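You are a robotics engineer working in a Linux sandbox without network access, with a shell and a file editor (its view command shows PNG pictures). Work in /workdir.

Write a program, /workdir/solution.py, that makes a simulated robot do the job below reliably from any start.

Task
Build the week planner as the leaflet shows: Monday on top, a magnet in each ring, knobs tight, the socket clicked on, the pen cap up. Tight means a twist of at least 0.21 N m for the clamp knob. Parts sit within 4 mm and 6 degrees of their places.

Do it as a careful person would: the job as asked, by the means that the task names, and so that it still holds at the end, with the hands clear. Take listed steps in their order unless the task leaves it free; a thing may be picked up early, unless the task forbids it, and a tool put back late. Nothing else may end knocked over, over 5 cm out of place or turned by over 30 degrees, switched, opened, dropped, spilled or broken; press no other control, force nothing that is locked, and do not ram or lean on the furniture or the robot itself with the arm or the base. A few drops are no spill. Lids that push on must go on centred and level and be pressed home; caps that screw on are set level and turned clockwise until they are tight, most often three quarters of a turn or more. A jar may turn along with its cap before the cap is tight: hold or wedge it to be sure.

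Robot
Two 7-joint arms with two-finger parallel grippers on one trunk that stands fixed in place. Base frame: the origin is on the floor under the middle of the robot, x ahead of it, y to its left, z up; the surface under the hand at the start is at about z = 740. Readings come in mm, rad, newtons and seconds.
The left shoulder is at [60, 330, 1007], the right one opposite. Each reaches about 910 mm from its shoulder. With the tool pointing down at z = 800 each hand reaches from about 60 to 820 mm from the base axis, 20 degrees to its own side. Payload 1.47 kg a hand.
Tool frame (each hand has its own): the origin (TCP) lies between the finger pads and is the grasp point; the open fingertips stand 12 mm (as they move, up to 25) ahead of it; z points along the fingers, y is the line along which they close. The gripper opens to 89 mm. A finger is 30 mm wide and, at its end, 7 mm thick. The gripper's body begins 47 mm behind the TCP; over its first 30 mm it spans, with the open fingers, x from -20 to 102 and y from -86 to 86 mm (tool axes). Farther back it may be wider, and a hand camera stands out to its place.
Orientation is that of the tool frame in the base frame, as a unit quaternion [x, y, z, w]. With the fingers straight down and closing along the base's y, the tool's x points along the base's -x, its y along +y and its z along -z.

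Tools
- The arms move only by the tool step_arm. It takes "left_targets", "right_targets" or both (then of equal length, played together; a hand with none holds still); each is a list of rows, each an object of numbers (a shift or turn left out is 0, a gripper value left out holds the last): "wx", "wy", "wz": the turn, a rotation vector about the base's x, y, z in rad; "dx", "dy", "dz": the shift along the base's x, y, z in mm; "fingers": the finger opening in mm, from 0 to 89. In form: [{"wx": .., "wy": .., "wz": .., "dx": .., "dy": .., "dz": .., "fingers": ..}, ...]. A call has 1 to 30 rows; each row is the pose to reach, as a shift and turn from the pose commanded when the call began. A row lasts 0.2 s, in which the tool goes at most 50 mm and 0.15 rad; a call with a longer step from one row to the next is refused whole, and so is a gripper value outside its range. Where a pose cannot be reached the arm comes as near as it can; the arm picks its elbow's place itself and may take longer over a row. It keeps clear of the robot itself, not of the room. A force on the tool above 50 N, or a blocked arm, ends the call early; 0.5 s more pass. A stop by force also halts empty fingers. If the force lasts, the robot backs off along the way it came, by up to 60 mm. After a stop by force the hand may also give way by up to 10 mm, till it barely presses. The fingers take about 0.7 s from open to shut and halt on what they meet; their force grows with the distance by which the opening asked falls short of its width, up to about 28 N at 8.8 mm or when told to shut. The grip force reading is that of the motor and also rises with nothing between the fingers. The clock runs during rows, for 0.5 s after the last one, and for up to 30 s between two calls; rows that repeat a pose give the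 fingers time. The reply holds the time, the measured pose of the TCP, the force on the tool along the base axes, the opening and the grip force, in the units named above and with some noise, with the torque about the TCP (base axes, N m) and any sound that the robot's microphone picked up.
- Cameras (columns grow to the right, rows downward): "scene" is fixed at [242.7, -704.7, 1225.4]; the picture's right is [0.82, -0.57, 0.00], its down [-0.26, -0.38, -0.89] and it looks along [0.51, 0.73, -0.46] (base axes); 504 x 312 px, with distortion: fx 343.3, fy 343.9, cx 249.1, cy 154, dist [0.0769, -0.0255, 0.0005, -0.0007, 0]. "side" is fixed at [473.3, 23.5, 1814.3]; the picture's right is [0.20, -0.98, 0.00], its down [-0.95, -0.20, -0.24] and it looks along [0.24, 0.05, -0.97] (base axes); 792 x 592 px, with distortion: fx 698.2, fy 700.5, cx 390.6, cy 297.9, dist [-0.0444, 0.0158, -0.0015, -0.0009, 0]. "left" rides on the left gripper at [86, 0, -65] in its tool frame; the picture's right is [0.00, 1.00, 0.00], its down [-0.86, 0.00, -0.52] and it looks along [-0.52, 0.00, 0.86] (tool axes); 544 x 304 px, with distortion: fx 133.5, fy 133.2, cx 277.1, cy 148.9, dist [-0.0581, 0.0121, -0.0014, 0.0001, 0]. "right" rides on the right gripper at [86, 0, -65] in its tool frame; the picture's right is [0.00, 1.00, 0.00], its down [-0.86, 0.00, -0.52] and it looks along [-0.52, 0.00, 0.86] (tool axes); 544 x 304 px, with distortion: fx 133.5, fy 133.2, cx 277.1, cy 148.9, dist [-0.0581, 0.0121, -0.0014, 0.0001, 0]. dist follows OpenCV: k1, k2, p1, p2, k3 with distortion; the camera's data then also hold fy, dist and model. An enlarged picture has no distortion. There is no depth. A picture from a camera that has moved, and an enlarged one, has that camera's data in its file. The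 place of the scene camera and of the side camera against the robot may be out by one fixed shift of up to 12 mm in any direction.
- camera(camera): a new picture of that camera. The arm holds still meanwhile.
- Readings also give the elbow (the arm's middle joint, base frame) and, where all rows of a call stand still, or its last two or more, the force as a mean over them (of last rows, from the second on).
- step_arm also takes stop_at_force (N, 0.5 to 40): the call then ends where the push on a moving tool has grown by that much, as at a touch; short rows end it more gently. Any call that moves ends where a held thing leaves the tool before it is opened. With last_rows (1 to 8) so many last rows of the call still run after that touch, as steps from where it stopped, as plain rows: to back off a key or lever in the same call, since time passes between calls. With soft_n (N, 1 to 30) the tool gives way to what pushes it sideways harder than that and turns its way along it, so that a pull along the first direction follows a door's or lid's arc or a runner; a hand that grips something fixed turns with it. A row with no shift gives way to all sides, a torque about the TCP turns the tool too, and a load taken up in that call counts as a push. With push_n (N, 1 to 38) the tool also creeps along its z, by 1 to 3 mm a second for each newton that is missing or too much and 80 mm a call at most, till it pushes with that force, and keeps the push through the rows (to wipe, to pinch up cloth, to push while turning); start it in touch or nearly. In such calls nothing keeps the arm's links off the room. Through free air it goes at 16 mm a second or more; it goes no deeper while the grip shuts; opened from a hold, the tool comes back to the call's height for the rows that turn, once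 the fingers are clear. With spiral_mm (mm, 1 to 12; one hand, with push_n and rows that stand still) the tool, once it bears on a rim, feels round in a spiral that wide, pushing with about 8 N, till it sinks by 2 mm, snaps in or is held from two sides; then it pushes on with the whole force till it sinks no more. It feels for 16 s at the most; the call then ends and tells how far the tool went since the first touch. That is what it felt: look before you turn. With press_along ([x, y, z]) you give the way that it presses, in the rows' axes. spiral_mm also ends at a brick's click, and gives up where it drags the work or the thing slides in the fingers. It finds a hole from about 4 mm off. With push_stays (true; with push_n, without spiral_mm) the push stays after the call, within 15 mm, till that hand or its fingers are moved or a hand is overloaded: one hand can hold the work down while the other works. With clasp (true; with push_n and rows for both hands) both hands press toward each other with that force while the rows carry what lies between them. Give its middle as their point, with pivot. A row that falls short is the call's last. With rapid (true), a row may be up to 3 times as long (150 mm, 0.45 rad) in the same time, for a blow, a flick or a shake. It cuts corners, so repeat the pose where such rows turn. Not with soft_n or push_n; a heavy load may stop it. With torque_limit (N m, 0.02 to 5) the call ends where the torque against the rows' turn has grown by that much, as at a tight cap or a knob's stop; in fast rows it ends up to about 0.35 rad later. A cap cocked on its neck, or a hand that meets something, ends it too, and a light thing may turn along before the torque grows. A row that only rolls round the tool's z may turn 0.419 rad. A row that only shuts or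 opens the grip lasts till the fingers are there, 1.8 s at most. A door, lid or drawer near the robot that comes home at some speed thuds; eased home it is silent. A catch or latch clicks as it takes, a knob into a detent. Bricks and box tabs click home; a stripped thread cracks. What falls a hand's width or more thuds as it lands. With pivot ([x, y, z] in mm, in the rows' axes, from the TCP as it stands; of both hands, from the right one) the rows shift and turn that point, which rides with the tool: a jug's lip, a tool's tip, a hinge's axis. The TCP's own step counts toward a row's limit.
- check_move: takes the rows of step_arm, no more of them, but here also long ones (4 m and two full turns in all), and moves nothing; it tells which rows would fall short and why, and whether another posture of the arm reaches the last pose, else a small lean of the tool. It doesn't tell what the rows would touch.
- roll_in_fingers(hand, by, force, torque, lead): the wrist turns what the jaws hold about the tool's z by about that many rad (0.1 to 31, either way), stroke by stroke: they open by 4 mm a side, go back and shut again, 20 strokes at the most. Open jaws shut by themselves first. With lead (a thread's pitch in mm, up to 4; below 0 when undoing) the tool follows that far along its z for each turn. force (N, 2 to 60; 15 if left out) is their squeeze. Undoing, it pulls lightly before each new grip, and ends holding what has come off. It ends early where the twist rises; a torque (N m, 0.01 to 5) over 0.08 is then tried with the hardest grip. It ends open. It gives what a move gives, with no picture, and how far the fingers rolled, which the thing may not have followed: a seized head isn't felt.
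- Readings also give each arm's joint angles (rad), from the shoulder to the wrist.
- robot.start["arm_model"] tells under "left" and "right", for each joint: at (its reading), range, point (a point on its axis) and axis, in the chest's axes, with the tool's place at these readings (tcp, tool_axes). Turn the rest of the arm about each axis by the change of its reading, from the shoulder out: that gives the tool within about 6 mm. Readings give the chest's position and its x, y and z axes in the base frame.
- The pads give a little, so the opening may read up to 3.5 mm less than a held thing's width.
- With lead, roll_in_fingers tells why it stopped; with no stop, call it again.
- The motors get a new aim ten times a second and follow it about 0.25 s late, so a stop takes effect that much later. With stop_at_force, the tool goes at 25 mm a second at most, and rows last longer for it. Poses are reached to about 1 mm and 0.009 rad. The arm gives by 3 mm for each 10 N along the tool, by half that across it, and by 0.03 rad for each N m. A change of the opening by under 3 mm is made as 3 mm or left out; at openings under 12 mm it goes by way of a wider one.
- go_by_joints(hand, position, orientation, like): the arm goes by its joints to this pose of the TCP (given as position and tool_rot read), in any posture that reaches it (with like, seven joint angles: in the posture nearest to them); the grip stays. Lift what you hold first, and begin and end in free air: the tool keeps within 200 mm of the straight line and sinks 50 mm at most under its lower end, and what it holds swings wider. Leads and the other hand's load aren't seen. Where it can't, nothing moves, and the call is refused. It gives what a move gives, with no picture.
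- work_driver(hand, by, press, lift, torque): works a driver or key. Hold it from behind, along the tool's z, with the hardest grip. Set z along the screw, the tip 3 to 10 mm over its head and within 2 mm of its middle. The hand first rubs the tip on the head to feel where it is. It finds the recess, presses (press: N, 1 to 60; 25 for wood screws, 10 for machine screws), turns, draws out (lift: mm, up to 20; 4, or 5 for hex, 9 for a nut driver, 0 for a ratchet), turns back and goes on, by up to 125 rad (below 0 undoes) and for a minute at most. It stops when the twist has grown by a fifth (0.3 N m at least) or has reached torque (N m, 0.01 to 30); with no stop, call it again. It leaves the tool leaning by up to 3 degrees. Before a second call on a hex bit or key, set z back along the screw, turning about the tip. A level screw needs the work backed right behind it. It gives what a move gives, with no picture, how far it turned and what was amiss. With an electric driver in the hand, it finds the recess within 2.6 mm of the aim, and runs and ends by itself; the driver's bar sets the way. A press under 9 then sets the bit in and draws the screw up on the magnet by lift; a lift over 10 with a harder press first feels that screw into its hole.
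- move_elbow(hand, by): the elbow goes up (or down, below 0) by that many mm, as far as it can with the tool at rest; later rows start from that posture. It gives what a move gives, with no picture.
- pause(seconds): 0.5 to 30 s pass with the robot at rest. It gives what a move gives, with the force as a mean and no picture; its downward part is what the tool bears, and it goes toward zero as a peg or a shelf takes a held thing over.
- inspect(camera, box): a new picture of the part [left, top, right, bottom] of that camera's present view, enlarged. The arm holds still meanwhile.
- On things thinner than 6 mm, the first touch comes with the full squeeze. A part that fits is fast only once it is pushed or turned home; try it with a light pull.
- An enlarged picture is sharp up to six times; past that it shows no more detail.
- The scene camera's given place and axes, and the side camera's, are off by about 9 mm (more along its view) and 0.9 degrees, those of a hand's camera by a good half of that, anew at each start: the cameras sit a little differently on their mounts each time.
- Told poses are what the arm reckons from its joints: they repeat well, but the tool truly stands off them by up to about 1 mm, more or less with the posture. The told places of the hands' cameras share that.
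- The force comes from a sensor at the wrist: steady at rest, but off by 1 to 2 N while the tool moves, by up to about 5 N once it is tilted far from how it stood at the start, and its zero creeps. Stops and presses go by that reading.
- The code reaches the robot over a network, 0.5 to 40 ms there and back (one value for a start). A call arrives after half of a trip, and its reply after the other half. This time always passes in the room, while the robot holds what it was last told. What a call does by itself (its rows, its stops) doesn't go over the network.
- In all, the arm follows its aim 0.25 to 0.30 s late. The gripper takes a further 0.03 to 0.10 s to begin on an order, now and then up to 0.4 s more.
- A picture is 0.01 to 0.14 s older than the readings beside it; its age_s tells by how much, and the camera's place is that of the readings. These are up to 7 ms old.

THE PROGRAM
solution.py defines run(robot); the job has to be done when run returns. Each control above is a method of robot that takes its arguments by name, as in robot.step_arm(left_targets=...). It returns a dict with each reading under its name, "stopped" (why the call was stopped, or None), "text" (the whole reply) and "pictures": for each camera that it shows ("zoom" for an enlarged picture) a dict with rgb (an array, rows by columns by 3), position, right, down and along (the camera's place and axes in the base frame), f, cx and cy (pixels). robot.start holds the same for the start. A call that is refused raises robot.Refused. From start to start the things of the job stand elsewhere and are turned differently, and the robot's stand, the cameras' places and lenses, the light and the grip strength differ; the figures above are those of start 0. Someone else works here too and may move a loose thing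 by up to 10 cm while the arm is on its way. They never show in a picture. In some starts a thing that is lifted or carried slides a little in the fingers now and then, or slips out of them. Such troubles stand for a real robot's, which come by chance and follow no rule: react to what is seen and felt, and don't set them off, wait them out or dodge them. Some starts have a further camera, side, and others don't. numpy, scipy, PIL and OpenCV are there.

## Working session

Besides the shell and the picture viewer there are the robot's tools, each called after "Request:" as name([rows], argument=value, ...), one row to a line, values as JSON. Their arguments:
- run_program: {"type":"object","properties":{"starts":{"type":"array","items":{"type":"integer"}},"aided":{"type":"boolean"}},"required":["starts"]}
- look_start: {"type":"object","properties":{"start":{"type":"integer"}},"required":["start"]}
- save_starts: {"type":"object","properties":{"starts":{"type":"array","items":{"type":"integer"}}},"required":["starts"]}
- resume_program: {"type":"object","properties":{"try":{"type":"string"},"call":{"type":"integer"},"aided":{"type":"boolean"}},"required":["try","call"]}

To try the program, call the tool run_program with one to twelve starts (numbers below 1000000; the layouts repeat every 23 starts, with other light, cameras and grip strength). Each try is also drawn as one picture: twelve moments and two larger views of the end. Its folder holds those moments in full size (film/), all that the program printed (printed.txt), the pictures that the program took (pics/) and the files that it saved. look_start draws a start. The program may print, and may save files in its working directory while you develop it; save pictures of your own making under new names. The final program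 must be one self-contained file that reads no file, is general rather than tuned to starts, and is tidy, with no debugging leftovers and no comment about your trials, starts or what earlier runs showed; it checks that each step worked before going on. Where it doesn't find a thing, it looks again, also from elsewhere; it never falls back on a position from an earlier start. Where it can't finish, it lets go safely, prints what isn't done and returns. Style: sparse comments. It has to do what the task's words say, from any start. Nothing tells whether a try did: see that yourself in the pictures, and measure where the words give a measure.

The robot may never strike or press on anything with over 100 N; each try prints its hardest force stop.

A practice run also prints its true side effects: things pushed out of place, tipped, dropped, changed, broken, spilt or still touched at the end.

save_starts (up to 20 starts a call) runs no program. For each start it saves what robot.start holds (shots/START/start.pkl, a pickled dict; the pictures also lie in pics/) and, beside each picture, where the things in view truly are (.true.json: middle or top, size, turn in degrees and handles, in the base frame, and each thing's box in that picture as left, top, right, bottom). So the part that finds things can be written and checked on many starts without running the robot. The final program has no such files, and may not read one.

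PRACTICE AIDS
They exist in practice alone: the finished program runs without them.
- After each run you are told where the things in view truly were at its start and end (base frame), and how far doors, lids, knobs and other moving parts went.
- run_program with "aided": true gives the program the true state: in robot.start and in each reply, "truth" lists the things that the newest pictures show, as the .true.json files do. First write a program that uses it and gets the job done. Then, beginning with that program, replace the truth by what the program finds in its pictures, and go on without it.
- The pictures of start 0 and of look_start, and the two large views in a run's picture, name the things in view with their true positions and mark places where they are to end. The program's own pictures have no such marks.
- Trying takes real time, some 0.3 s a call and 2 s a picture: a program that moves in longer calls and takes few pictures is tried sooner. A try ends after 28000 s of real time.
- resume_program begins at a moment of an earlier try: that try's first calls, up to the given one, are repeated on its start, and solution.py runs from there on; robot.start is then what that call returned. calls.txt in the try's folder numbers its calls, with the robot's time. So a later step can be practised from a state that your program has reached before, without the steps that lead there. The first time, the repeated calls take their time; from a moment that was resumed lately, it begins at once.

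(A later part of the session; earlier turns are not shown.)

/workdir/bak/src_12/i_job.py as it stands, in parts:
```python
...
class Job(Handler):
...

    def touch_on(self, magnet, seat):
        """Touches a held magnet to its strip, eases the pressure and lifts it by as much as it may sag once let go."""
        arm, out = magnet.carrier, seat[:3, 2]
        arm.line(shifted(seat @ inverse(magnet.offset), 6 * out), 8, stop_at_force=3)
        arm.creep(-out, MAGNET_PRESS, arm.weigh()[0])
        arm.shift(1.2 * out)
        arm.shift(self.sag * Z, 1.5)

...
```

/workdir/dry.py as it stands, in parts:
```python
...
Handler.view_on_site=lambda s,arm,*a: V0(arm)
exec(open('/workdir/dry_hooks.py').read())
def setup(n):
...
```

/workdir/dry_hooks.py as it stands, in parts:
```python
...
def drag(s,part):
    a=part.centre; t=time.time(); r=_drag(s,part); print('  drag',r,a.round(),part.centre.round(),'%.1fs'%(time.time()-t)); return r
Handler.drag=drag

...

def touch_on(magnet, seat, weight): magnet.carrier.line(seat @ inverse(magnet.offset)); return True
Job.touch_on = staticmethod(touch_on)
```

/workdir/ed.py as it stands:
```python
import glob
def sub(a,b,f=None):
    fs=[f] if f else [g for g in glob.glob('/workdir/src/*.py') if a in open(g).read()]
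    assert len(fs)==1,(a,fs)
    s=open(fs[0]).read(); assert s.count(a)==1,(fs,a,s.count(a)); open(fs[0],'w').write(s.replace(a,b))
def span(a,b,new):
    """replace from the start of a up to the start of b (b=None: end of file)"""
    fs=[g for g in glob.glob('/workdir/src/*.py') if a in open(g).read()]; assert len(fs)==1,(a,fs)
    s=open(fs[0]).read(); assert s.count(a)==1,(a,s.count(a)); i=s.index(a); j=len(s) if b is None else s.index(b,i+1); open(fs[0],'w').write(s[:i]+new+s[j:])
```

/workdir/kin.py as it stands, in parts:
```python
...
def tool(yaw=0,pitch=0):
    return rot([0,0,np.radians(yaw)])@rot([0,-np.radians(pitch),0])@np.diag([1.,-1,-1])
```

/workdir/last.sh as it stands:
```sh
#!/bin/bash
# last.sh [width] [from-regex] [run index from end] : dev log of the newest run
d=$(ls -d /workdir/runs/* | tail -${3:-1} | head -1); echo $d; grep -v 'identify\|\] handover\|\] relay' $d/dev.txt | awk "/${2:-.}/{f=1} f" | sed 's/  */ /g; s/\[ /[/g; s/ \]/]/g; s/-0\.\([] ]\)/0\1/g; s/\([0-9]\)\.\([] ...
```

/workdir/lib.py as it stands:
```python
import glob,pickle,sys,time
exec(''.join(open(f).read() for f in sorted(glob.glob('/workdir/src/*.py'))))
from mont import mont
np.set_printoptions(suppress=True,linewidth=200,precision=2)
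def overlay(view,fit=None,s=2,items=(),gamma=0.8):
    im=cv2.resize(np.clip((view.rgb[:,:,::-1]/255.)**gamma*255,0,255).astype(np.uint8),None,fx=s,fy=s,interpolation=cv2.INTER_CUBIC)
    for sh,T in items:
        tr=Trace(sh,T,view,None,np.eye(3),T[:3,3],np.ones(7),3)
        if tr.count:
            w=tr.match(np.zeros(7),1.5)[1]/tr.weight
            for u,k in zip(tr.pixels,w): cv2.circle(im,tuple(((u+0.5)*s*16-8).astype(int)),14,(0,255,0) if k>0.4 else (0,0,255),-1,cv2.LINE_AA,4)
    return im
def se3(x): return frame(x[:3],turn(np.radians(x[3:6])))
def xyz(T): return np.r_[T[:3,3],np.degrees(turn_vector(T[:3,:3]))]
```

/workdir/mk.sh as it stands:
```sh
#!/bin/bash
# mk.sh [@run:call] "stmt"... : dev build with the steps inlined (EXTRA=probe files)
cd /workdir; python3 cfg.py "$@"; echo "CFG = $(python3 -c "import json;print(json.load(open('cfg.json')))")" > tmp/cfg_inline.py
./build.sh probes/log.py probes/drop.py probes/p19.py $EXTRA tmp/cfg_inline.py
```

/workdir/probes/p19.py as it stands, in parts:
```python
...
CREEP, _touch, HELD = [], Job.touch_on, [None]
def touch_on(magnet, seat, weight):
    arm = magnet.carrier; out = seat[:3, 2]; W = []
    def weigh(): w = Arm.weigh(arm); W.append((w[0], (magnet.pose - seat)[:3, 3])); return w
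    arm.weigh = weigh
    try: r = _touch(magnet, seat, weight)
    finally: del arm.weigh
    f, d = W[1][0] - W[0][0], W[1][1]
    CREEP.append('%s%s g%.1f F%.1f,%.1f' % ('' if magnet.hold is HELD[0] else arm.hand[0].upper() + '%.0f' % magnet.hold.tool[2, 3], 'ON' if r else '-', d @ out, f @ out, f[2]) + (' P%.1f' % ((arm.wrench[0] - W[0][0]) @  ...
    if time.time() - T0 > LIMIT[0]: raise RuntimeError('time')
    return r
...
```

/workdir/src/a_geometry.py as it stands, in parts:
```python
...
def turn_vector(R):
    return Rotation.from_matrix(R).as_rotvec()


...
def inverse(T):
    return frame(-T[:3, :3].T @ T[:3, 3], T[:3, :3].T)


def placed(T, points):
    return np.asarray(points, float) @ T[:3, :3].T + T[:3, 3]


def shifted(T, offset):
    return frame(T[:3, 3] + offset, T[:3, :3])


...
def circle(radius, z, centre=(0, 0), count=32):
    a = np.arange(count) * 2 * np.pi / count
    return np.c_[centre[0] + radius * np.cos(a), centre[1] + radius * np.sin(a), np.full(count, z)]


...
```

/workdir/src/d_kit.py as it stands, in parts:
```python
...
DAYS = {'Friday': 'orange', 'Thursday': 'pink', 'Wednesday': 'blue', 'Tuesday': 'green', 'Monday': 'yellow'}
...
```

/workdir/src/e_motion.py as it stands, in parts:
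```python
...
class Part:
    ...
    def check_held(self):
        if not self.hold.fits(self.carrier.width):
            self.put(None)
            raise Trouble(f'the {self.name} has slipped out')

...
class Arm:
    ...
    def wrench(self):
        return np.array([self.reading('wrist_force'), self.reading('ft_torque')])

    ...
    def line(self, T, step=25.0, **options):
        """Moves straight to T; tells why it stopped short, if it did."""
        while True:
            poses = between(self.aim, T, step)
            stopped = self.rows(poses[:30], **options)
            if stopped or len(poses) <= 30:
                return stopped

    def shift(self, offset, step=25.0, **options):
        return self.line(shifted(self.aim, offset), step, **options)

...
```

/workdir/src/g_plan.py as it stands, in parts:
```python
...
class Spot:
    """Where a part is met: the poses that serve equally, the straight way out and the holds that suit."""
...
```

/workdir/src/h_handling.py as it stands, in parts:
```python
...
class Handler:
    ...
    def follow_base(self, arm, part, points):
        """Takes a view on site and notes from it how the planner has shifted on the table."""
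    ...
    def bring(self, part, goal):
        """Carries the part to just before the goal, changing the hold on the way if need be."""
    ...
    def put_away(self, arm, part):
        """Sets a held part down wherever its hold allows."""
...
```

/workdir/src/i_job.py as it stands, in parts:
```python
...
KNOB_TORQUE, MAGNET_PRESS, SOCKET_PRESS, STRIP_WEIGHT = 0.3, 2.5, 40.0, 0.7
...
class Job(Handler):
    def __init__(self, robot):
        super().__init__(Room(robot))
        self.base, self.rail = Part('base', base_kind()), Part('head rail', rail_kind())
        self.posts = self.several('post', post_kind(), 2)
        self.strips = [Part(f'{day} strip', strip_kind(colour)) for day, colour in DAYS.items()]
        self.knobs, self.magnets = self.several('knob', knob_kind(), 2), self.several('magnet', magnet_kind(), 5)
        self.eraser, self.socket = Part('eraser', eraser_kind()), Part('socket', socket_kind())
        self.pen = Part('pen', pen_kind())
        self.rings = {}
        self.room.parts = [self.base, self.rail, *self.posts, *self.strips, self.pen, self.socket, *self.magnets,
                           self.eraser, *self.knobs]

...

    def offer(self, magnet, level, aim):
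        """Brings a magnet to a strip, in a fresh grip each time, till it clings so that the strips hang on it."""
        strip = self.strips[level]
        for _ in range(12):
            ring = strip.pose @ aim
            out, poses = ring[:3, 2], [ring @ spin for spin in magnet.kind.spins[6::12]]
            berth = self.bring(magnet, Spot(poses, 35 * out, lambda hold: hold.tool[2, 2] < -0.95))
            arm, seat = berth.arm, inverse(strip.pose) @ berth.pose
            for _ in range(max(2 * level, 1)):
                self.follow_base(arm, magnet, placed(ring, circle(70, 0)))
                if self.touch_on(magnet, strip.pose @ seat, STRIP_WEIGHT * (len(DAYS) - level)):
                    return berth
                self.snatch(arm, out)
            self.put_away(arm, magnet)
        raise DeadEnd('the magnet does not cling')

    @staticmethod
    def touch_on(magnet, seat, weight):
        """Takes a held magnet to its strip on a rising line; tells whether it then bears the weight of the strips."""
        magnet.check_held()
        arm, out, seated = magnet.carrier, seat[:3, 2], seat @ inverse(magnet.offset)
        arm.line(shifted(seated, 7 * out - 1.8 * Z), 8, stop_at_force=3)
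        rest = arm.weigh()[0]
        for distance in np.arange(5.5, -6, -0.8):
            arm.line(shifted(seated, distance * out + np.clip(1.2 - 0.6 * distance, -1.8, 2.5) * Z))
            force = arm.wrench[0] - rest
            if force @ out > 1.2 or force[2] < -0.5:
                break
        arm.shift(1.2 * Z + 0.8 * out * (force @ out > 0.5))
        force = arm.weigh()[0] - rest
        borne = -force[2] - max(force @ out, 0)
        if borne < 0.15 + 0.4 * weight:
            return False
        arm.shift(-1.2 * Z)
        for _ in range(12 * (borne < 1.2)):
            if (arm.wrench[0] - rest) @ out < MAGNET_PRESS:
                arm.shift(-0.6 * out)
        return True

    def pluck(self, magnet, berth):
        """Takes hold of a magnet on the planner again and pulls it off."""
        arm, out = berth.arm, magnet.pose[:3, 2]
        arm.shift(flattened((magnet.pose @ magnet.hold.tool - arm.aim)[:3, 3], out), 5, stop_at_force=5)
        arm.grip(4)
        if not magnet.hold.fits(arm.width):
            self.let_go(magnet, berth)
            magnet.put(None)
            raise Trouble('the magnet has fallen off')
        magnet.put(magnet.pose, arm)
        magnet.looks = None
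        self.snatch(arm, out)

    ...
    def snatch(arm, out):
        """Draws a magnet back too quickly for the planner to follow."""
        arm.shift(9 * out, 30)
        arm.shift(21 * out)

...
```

View /workdir/runs/069_start10/film.png

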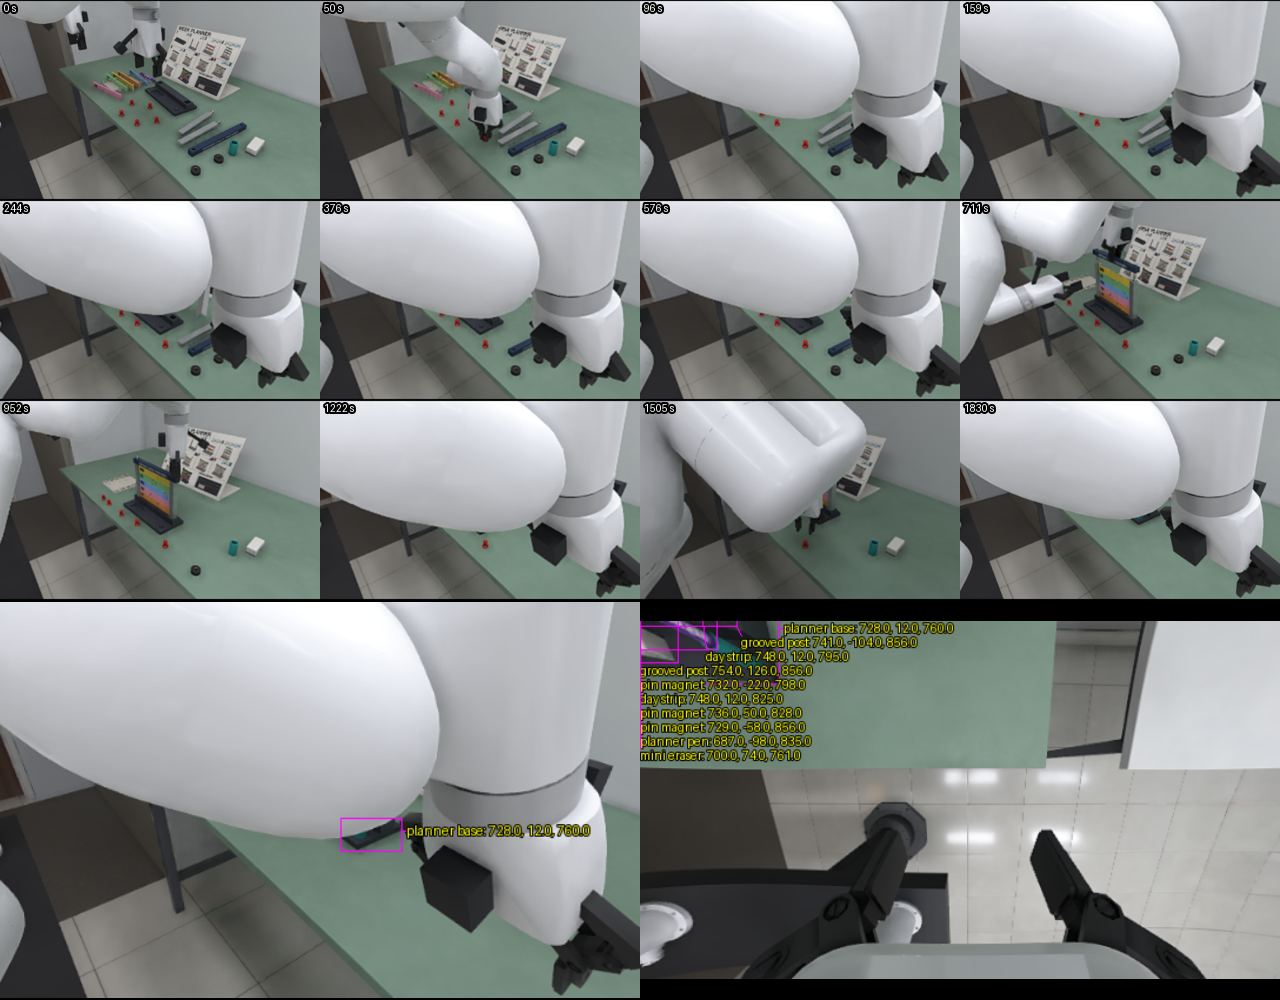

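```bash
cd /workdir && grep -h "MAGNET" runs/069*/dev.txt | ./sq | grep -o "MAGNET [0-9]\|ON g.*\] t[0-9]* b" | paste - - | cut -c1-70 | sed 's/MAGNET //;s/ t.. b//' | tr '\n' ';'; python3 - <<'E'
from ed import *
span("    def offer(self","    def pluck(",'''    def offer(self, magnet, level, aim):
        """Brings a magnet to a strip, in a fresh grip each time, till it clings; failing that, it is just pressed on."""
        strip, least = self.strips[level], 0.15 + 0.4 * STRIP_WEIGHT * (len(DAYS) - level)
        while True:
            ring = strip.pose @ aim
            out, poses = ring[:3, 2], [ring @ spin for spin in magnet.kind.spins[6::12]]
            berth = self.bring(magnet, Spot(poses, 35 * out, lambda hold: hold.tool[2, 2] < -0.95))
            arm, seat = berth.arm, inverse(strip.pose) @ berth.pose
            for _ in range(min(level + 1, 3)):
                self.follow_base(arm, magnet, placed(ring, circle(70, 0)))
                rest, borne = self.touch_on(magnet, strip.pose @ seat)
                self.vain_grips *= borne < least
                if borne >= least or self.vain_grips >= 7:
                    self.press_on(arm, out, rest, MAGNET_PRESS if borne < max(least, 1.2) else 0.2, 0.5)
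                    return berth
                self.snatch(arm, out)
            self.vain_grips += 1
            self.put_away(arm, magnet)

    def touch_on(self, magnet, seat):
        """Sets a held magnet against its strip and lifts it a little; gives the force at rest and the weight then borne."""
        magnet.check_held()
        arm, out = magnet.carrier, seat[:3, 2]
        arm.line(shifted(seat @ inverse(magnet.offset), 7 * out), 8, stop_at_force=3)
        rest = arm.weigh()[0]
        self.press_on(arm, out, rest, 0.9, 0.8)
        arm.shift(1.3 * Z + 0.6 * out)
        force = arm.weigh()[0] - rest
        arm.shift(-1.0 * Z)
        return rest, -force[2] - max(force @ out, 0)

    @staticmethod
    def press_on(arm, out, rest, push, step):
        for _ in np.arange(0, 14, step):
            if (arm.wrench[0] - rest) @ out < push:
                arm.shift(-step * out)

''')
sub("        self.rings = {}\n","        self.rings, self.vain_grips = {}, 0\n")
p=open('probes/p19.py').read()
p=p.replace("def touch_on(magnet, seat, weight):","def touch_on(self, magnet, seat):").replace("try: r = _touch(magnet, seat, weight)","try: R = _touch(self, magnet, seat); r = R[1] > 0.15 + 0.28 * round(5 - (seat[2, 3] - 795) / 30)").replace("    return r\nJob.touch_on, LIMIT = staticmethod(touch_on)","    return R\nJob.touch_on, LIMIT = touch_on")
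p=p.replace("(' P%.1f' % ((arm.wrench[0] - W[0][0]) @ out) if r else '')","(' P%.1f,%.1f' % ((arm.wrench[0] - W[0][0]) @ out, (arm.wrench[0] - W[0][0])[2]) if r else '')")
open('probes/p19.py','w').write(p)
p=open('dry_hooks.py').read()
p=p[:p.index("def touch_on")]+'''def touch_on(s, magnet, seat): magnet.carrier.line(seat @ inverse(magnet.offset)); return 0, 9
Job.touch_on, Job.press_on = touch_on, nop
'''
open('dry_hooks.py','w').write(p)
E
python3 -c "
for l in (6,11,14,15,16,17,18,19,21,22,2,4,9): print(l,[n for n in range(2000,2023) if n%23==l],end=' ')"; ./mk.sh "whole()"
```

```text
4	ON g0.1 F-1.5,-0.7 P3.1 [-11 0.3 1];3	ON g1.5 F-3.4,-2.2 P-2.6 [-13 -35.7 30.9];3	ON g-1.1 F0.3,-1.3 P3.0 [-11 0.3 -0.1];2	ON g0.1 F-0.3,-1.9 P-1.0 [-11.4 0.3 1];1	ON g0.9 F0.1,-3.5 P0.0 [-12 -0.1 2.9];0	ON g-0.4 F-0.1,-3.8 P0.1 [-12.1 -0.2 3];4	ON g-0.3 F-0.2,-1.2 P-0.1 [-12 -0.6 1];3	ON g0.1 F-0.4,-1.4 P-0.5 [-11 0.9 -1.1];2	ON g0.1 F-0.8,-2.2 P-1.7 [-11.9 0.4 2];1	ON g1.0 F-0.1,-3.7 P0.3 [-11.2 -0.1 2.9];1	ON g2.6 F-3.4,-3.4 P-2.2 [-11.6 0 -3.1];1	ON g1.0 F-0.2,-2.8 P0.1 [-11.4 0 1.9];0	ON g0.2 F-0.1,-4.2 P0.9 [-11.5 1.5 1];6 [2007] 11 [2012] 14 [2015] 15 [2016] 16 [2017] 17 [2018] 18 [2019] 19 [2020] 21 [2022] 22 [2000] 2 [2003] 4 [2005] 9 [2010] 2518 solution.py
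```

Request:
run_program(starts=[2007,2012], aided=true)

```text
start 2007: the program ran to its end; ended at 2143 s after 1621 calls; force stops 0; side effects: none; picture: runs/070_start2007/film.png
truly, at the start (base frame, mm): planner base middle [715.0, 41.0, 760.0], turned -112.0 degrees; grooved post middle [742.0, -152.0, 751.0], turned -89.0 degrees; grooved post middle [679.0, -207.0, 751.0], turned -92.0 degrees; head rail middle [748.0, -273.0, 750.0], turned 6.0 degrees; day strip middle [716.0, 355.0, 759.0], turned -90.0 degrees; pin magnet middle [541.0, 194.0, 751.0], turned -104.0 degrees; day strip middle [536.0, 356.0, 755.0], turned -81.0 degrees; pin magnet middle [575.0, 97.0, 751.0], turned -94.0 degrees; day strip middle [773.0, 363.0, 755.0], turned -91.0 degrees; pin magnet middle [513.0, 76.0, 751.0], turned -72.0 degrees; day strip middle [628.0, 345.0, 759.0], turned -92.0 degrees; pin magnet middle [570.0, 15.0, 751.0], turned -85.0 degrees; day strip middle [662.0, 341.0, 759.0], turned -88.0 degrees; pin magnet middle [540.0, -59.0, 751.0], turned -74.0 degrees; planner pen middle [825.0, 320.0, 751.0], turned -180.0 degrees; mini eraser middle [773.0, -349.0, 753.0], turned -16.0 degrees
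truly, at the end (base frame, mm): planner base middle [716.0, 18.0, 760.0], turned -93.0 degrees; grooved post middle [731.0, -98.0, 856.0], turned 87.0 degrees; grooved post middle [741.0, 131.0, 856.0], turned -93.0 degrees; head rail middle [736.0, 16.0, 944.0], turned 87.0 degrees; day strip middle [736.0, 16.0, 795.0], turned -92.0 degrees; pin magnet middle [723.0, 53.0, 826.0], turned -93.0 degrees; day strip middle [736.0, 16.0, 825.0], turned -93.0 degrees; pin magnet middle [720.0, -19.0, 795.0], turned -92.0 degrees; day strip middle [736.0, 16.0, 855.0], turned -93.0 degrees; pin magnet middle [721.0, 18.0, 884.0], turned 88.0 degrees; day strip middle [736.0, 17.0, 885.0], turned -93.0 degrees; pin magnet middle [718.0, -54.0, 856.0], turned -92.0 degrees; day strip middle [735.0, 17.0, 915.0], turned -93.0 degrees; pin magnet middle [719.0, -18.0, 915.0], turned -92.0 degrees; planner pen middle [675.0, -92.0, 835.0], turned -61.0 degrees; mini eraser middle [688.0, 78.0, 761.0], turned -93.0 degrees
The week planner is built.

start 2012: the program ran to its end; ended at 1940 s after 1432 calls; force stops 0; side effects: none; picture: runs/070_start2012/film.png
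truly, at the start (base frame, mm): planner base middle [700.0, 74.0, 760.0], turned -112.0 degrees; grooved post middle [689.0, -129.0, 751.0], turned -95.0 degrees; grooved post middle [614.0, -200.0, 751.0], turned -100.0 degrees; head rail middle [709.0, -272.0, 750.0], turned 5.0 degrees; day strip middle [716.0, 355.0, 759.0], turned -90.0 degrees; pin magnet middle [534.0, 180.0, 751.0], turned -75.0 degrees; day strip middle [577.0, 353.0, 755.0], turned -94.0 degrees; pin magnet middle [552.0, 124.0, 751.0], turned -112.0 degrees; day strip middle [788.0, 362.0, 755.0], turned -86.0 degrees; pin magnet middle [517.0, 62.0, 751.0], turned -90.0 degrees; day strip middle [644.0, 355.0, 759.0], turned -90.0 degrees; pin magnet middle [544.0, 17.0, 751.0], turned -112.0 degrees; day strip middle [680.0, 355.0, 759.0], turned -90.0 degrees; pin magnet middle [514.0, -58.0, 751.0], turned -98.0 degrees; planner pen middle [825.0, 320.0, 751.0], turned -180.0 degrees; mini eraser middle [804.0, -356.0, 753.0], turned 35.0 degrees
truly, at the end (base frame, mm): planner base middle [720.0, 60.0, 760.0], turned -91.0 degrees; grooved post middle [737.0, -56.0, 856.0], turned 88.0 degrees; grooved post middle [743.0, 174.0, 856.0], turned -92.0 degrees; head rail middle [740.0, 58.0, 944.0], turned 88.0 degrees; day strip middle [740.0, 59.0, 795.0], turned -91.0 degrees; pin magnet middle [725.0, 60.0, 884.0], turned -91.0 degrees; day strip middle [740.0, 59.0, 825.0], turned -91.0 degrees; pin magnet middle [727.0, 97.0, 825.0], turned -91.0 degrees; day strip middle [740.0, 60.0, 855.0], turned -91.0 degrees; pin magnet middle [724.0, 25.0, 916.0], turned -91.0 degrees; day strip middle [740.0, 59.0, 885.0], turned -91.0 degrees; pin magnet middle [725.0, 26.0,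 794.0], turned 88.0 degrees; day strip middle [740.0, 59.0, 915.0], turned -91.0 degrees; pin magnet middle [724.0, -11.0, 856.0], turned -91.0 degrees; planner pen middle [681.0, -52.0, 835.0], turned -30.0 degrees; mini eraser middle [692.0, 121.0, 761.0], turned 89.0 degrees
The week planner is built.
```

```bash
cd /workdir && ls && ls runs | tail -5 && wc src/* && cat ev.sh && cat build.sh && cat mk.sh
```

```text
bak
build.sh
cfg.json
cfg.py
core0.py
core1.py
d2.sh
dev.py
dims.py
dry.py
dry_hooks.py
ed.py
ev.sh
fitbase.py
fitbase2.py
fitfinger.py
kin.py
last.sh
layouts.pkl
lib.py
mg.sh
mk.sh
mklay.py
mont.py
p2.sh
pics
pics.py
probes
runs
shots
show.py
slides.py
solution.py
sq
src
start0
t1.py
t10.py
t11.py
t12.py
t13.py
t14.py
t15.py
t16.py
t2.py
t20.py
t21.py
t22.py
t23.py
t24.py
t25.py
t3.py
t4.py
t5.py
t6.py
t7.py
t8.py
t9.py
tmp
068_start7
069_start10
069_start20
070_start2007
070_start2012
   199    893   7496 src/a_geometry.py
   160   1174   8458 src/b_arm.py
   200   1378  10884 src/c_vision.py
   238   1905  14344 src/d_kit.py
   342   1861  17327 src/e_motion.py
   134   1000   7948 src/f_survey.py
   146    920   7620 src/g_plan.py
   515   3265  29267 src/h_handling.py
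   325   1780  17201 src/i_job.py
  2259  14176 120545 total
#!/bin/bash
# ev.sh [n runs] [width] : notable events of the newest runs
for k in $(seq ${1:-2} -1 1); do /workdir/last.sh ${2:-150} . $k | grep '^/\|DROPPED\|TROUBLE\|EXAMINE\|FAILED\|CRASH\|END\|MAGNET\|REFUSED\|left the tool\|MISSING\|socket [0-9]' | grep -v 'stopped on its way' | sed 's/; the commanded pose.*//; s/go_by_joints\|step_arm//'; done
#!/bin/bash
# usage: build.sh [extra dev files...]
cd /workdir
cat src/*.py "$@" > solution.py
(cd /workdir/tmp && python3 -c "import runpy; runpy.run_path('/workdir/solution.py')['run']") && wc -l solution.py
#!/bin/bash
# mk.sh [@run:call] "stmt"... : dev build with the steps inlined (EXTRA=probe files)
cd /workdir; python3 cfg.py "$@"; echo "CFG = $(python3 -c "import json;print(json.load(open('cfg.json')))")" > tmp/cfg_inline.py
./build.sh probes/log.py probes/drop.py probes/p19.py $EXTRA tmp/cfg_inline.py
```

```bash
cd /workdir && mkdir -p bak/src_14a && cp src/* bak/src_14a/ 2>/dev/null; ./ev.sh 2 400 | ./sq | cut -c1-210 | head -70
```

```text
/workdir/runs/070_start2007
[707] ~ stopped in row 3 (left hand): the held thing left the tool
[767] MAGNET 4 L33- g0.5 F0.1,0.0 ON g-3.8 F0.3,-1.0 P0.2,-0.7 [-11.7 0.5 -0.1] t89 base true[0.6 0.3 -0.4] y-91 t0
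[838] MAGNET 3 R33- g-1.0 F1.4,-0.2 - g2.4 F-0.1,-0.1 ON g-1.8 F0.5,-2.0 P0.6,-2.1 [-12 0.5 -1.1] t90 base true[-0.3 0 -0.4] y-91 t0
[909] MAGNET 2 R33- g-0.0 F0.5,-0.2 - g-0.5 F0.4,0.2 ON g-1.0 F0.6,-2.3 P0.5,-1.7 [-11.5 0 0.9] t90 base true[0.5 0.1 -0.4] y-91 t0
[947] MAGNET 1 L33ON g0.0 F1.2,-3.3 P2.9,-1.8 [-11.4 0 1] t90 base true[0.5 0.8 -0.4] y-91 t0
[1281] MAGNET 0 R33- g2.2 F0.1,-0.3 R33- g0.0 F0.9,-0.3 R33- g0.5 F0.7,0.3 R33- g-0.0 F1.6,-1.6 R33- g1.4 F0.2,0.0 R33- g1.6 F0.6,0.2 R33- g1.5 F0.2,0.0 R33- g1.5 F0.4,0.9 [-11.1 1.9 2.9] t91 base true[-0.4 0.6
[1326] MAGNET 0 R40ON g1.8 F-0.0,-2.4 P0.3,-1.7 [-11.3 -0.2 -0.1] t90 base true[-0.4 0.3 -0.4] y-93 t0
[1372] TROUBLE the eraser is not in its place
[1406] EXAMINE eraser True [689 78 757] up [0 0.01 1] moved [4 1] q [0.64] [209, 210, 211] true[-0.4 0.7 4.3] y-93 t0 mm 0.00 15s
[1563] socket 1 3:100.3 5:100.4 6:100.3 8:100.1 9:99.7 12:99.3 12:99.1 13:98.9 15:98.8 17:98.5 18:98.0 20:97.8 21:97.9 23:97.5 24:97.0 26:97.0 27:96.8 29:96.2 26:92.7
[1621] END t 2143 real 2390
/workdir/runs/070_start2012
[695] ~ stopped in row 3 (left hand): the held thing left the tool
[701] TROUBLE the magnet is not where it was
[724] EXAMINE magnet True [628 58 751] up [0 0 1] moved [0 29] q [0.67] [111, 112, 113] true[0.4 -0.1 0.7] y-90 t0 mm 0.30 9s
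[784] MAGNET 4 R33- g-2.8 F1.1,-0.8 ON g-0.8 F0.3,-1.0 P0.5,0.1 [-12.3 1.9 0.9] t90 base true[-0.1 0.6 -0.2] y-91 t0
[839] MAGNET 3 L33- g-0.4 F0.6,-0.2 ON g-1.0 F0.4,-1.9 P0.3,-1.3 [-11 -1.1 -1.1] t90 base true[0.3 -0.3 -0.2] y-91 t0
[893] MAGNET 2 L33- g-1.2 F0.7,-0.1 ON g-1.3 F0.6,-2.1 P0.6,-1.5 [-11.7 -0.1 0.9] t90 base true[1 -0.2 -0.2] y-91 t0
[929] MAGNET 1 L33ON g-0.3 F1.3,-3.0 P0.4,-2.7 [-11.6 1 -0.1] t90 base true[0.5 0.5 -0.2] y-91 t0
[1016] MAGNET 0 R33- g0.6 F0.5,0.0 R33ON g0.6 F0.6,-3.9 P0.6,-3.3 [-11.1 1.9 -1.1] t90 base true[-0.3 0.6 -0.2] y-91 t0
[1132] socket 1 4:99.9 5:99.9 6:99.8 8:99.6 9:99.4 10:99.1 11:98.9 13:98.8 14:98.6 16:97.8 16:97.7 18:97.4 20:97.2 21:97.0 22:96.5 20:93.2
[1335] TROUBLE the pen does not go in
[1384] EXAMINE pen True [582 -137 748] up [0.5 0.87 0] moved [1 60] q [0.66] [189, 190, 191] true[0.2 -0.5 0.1] y-90 t90 mm 0.00 21s
[1432] END t 1940 real 2237
```

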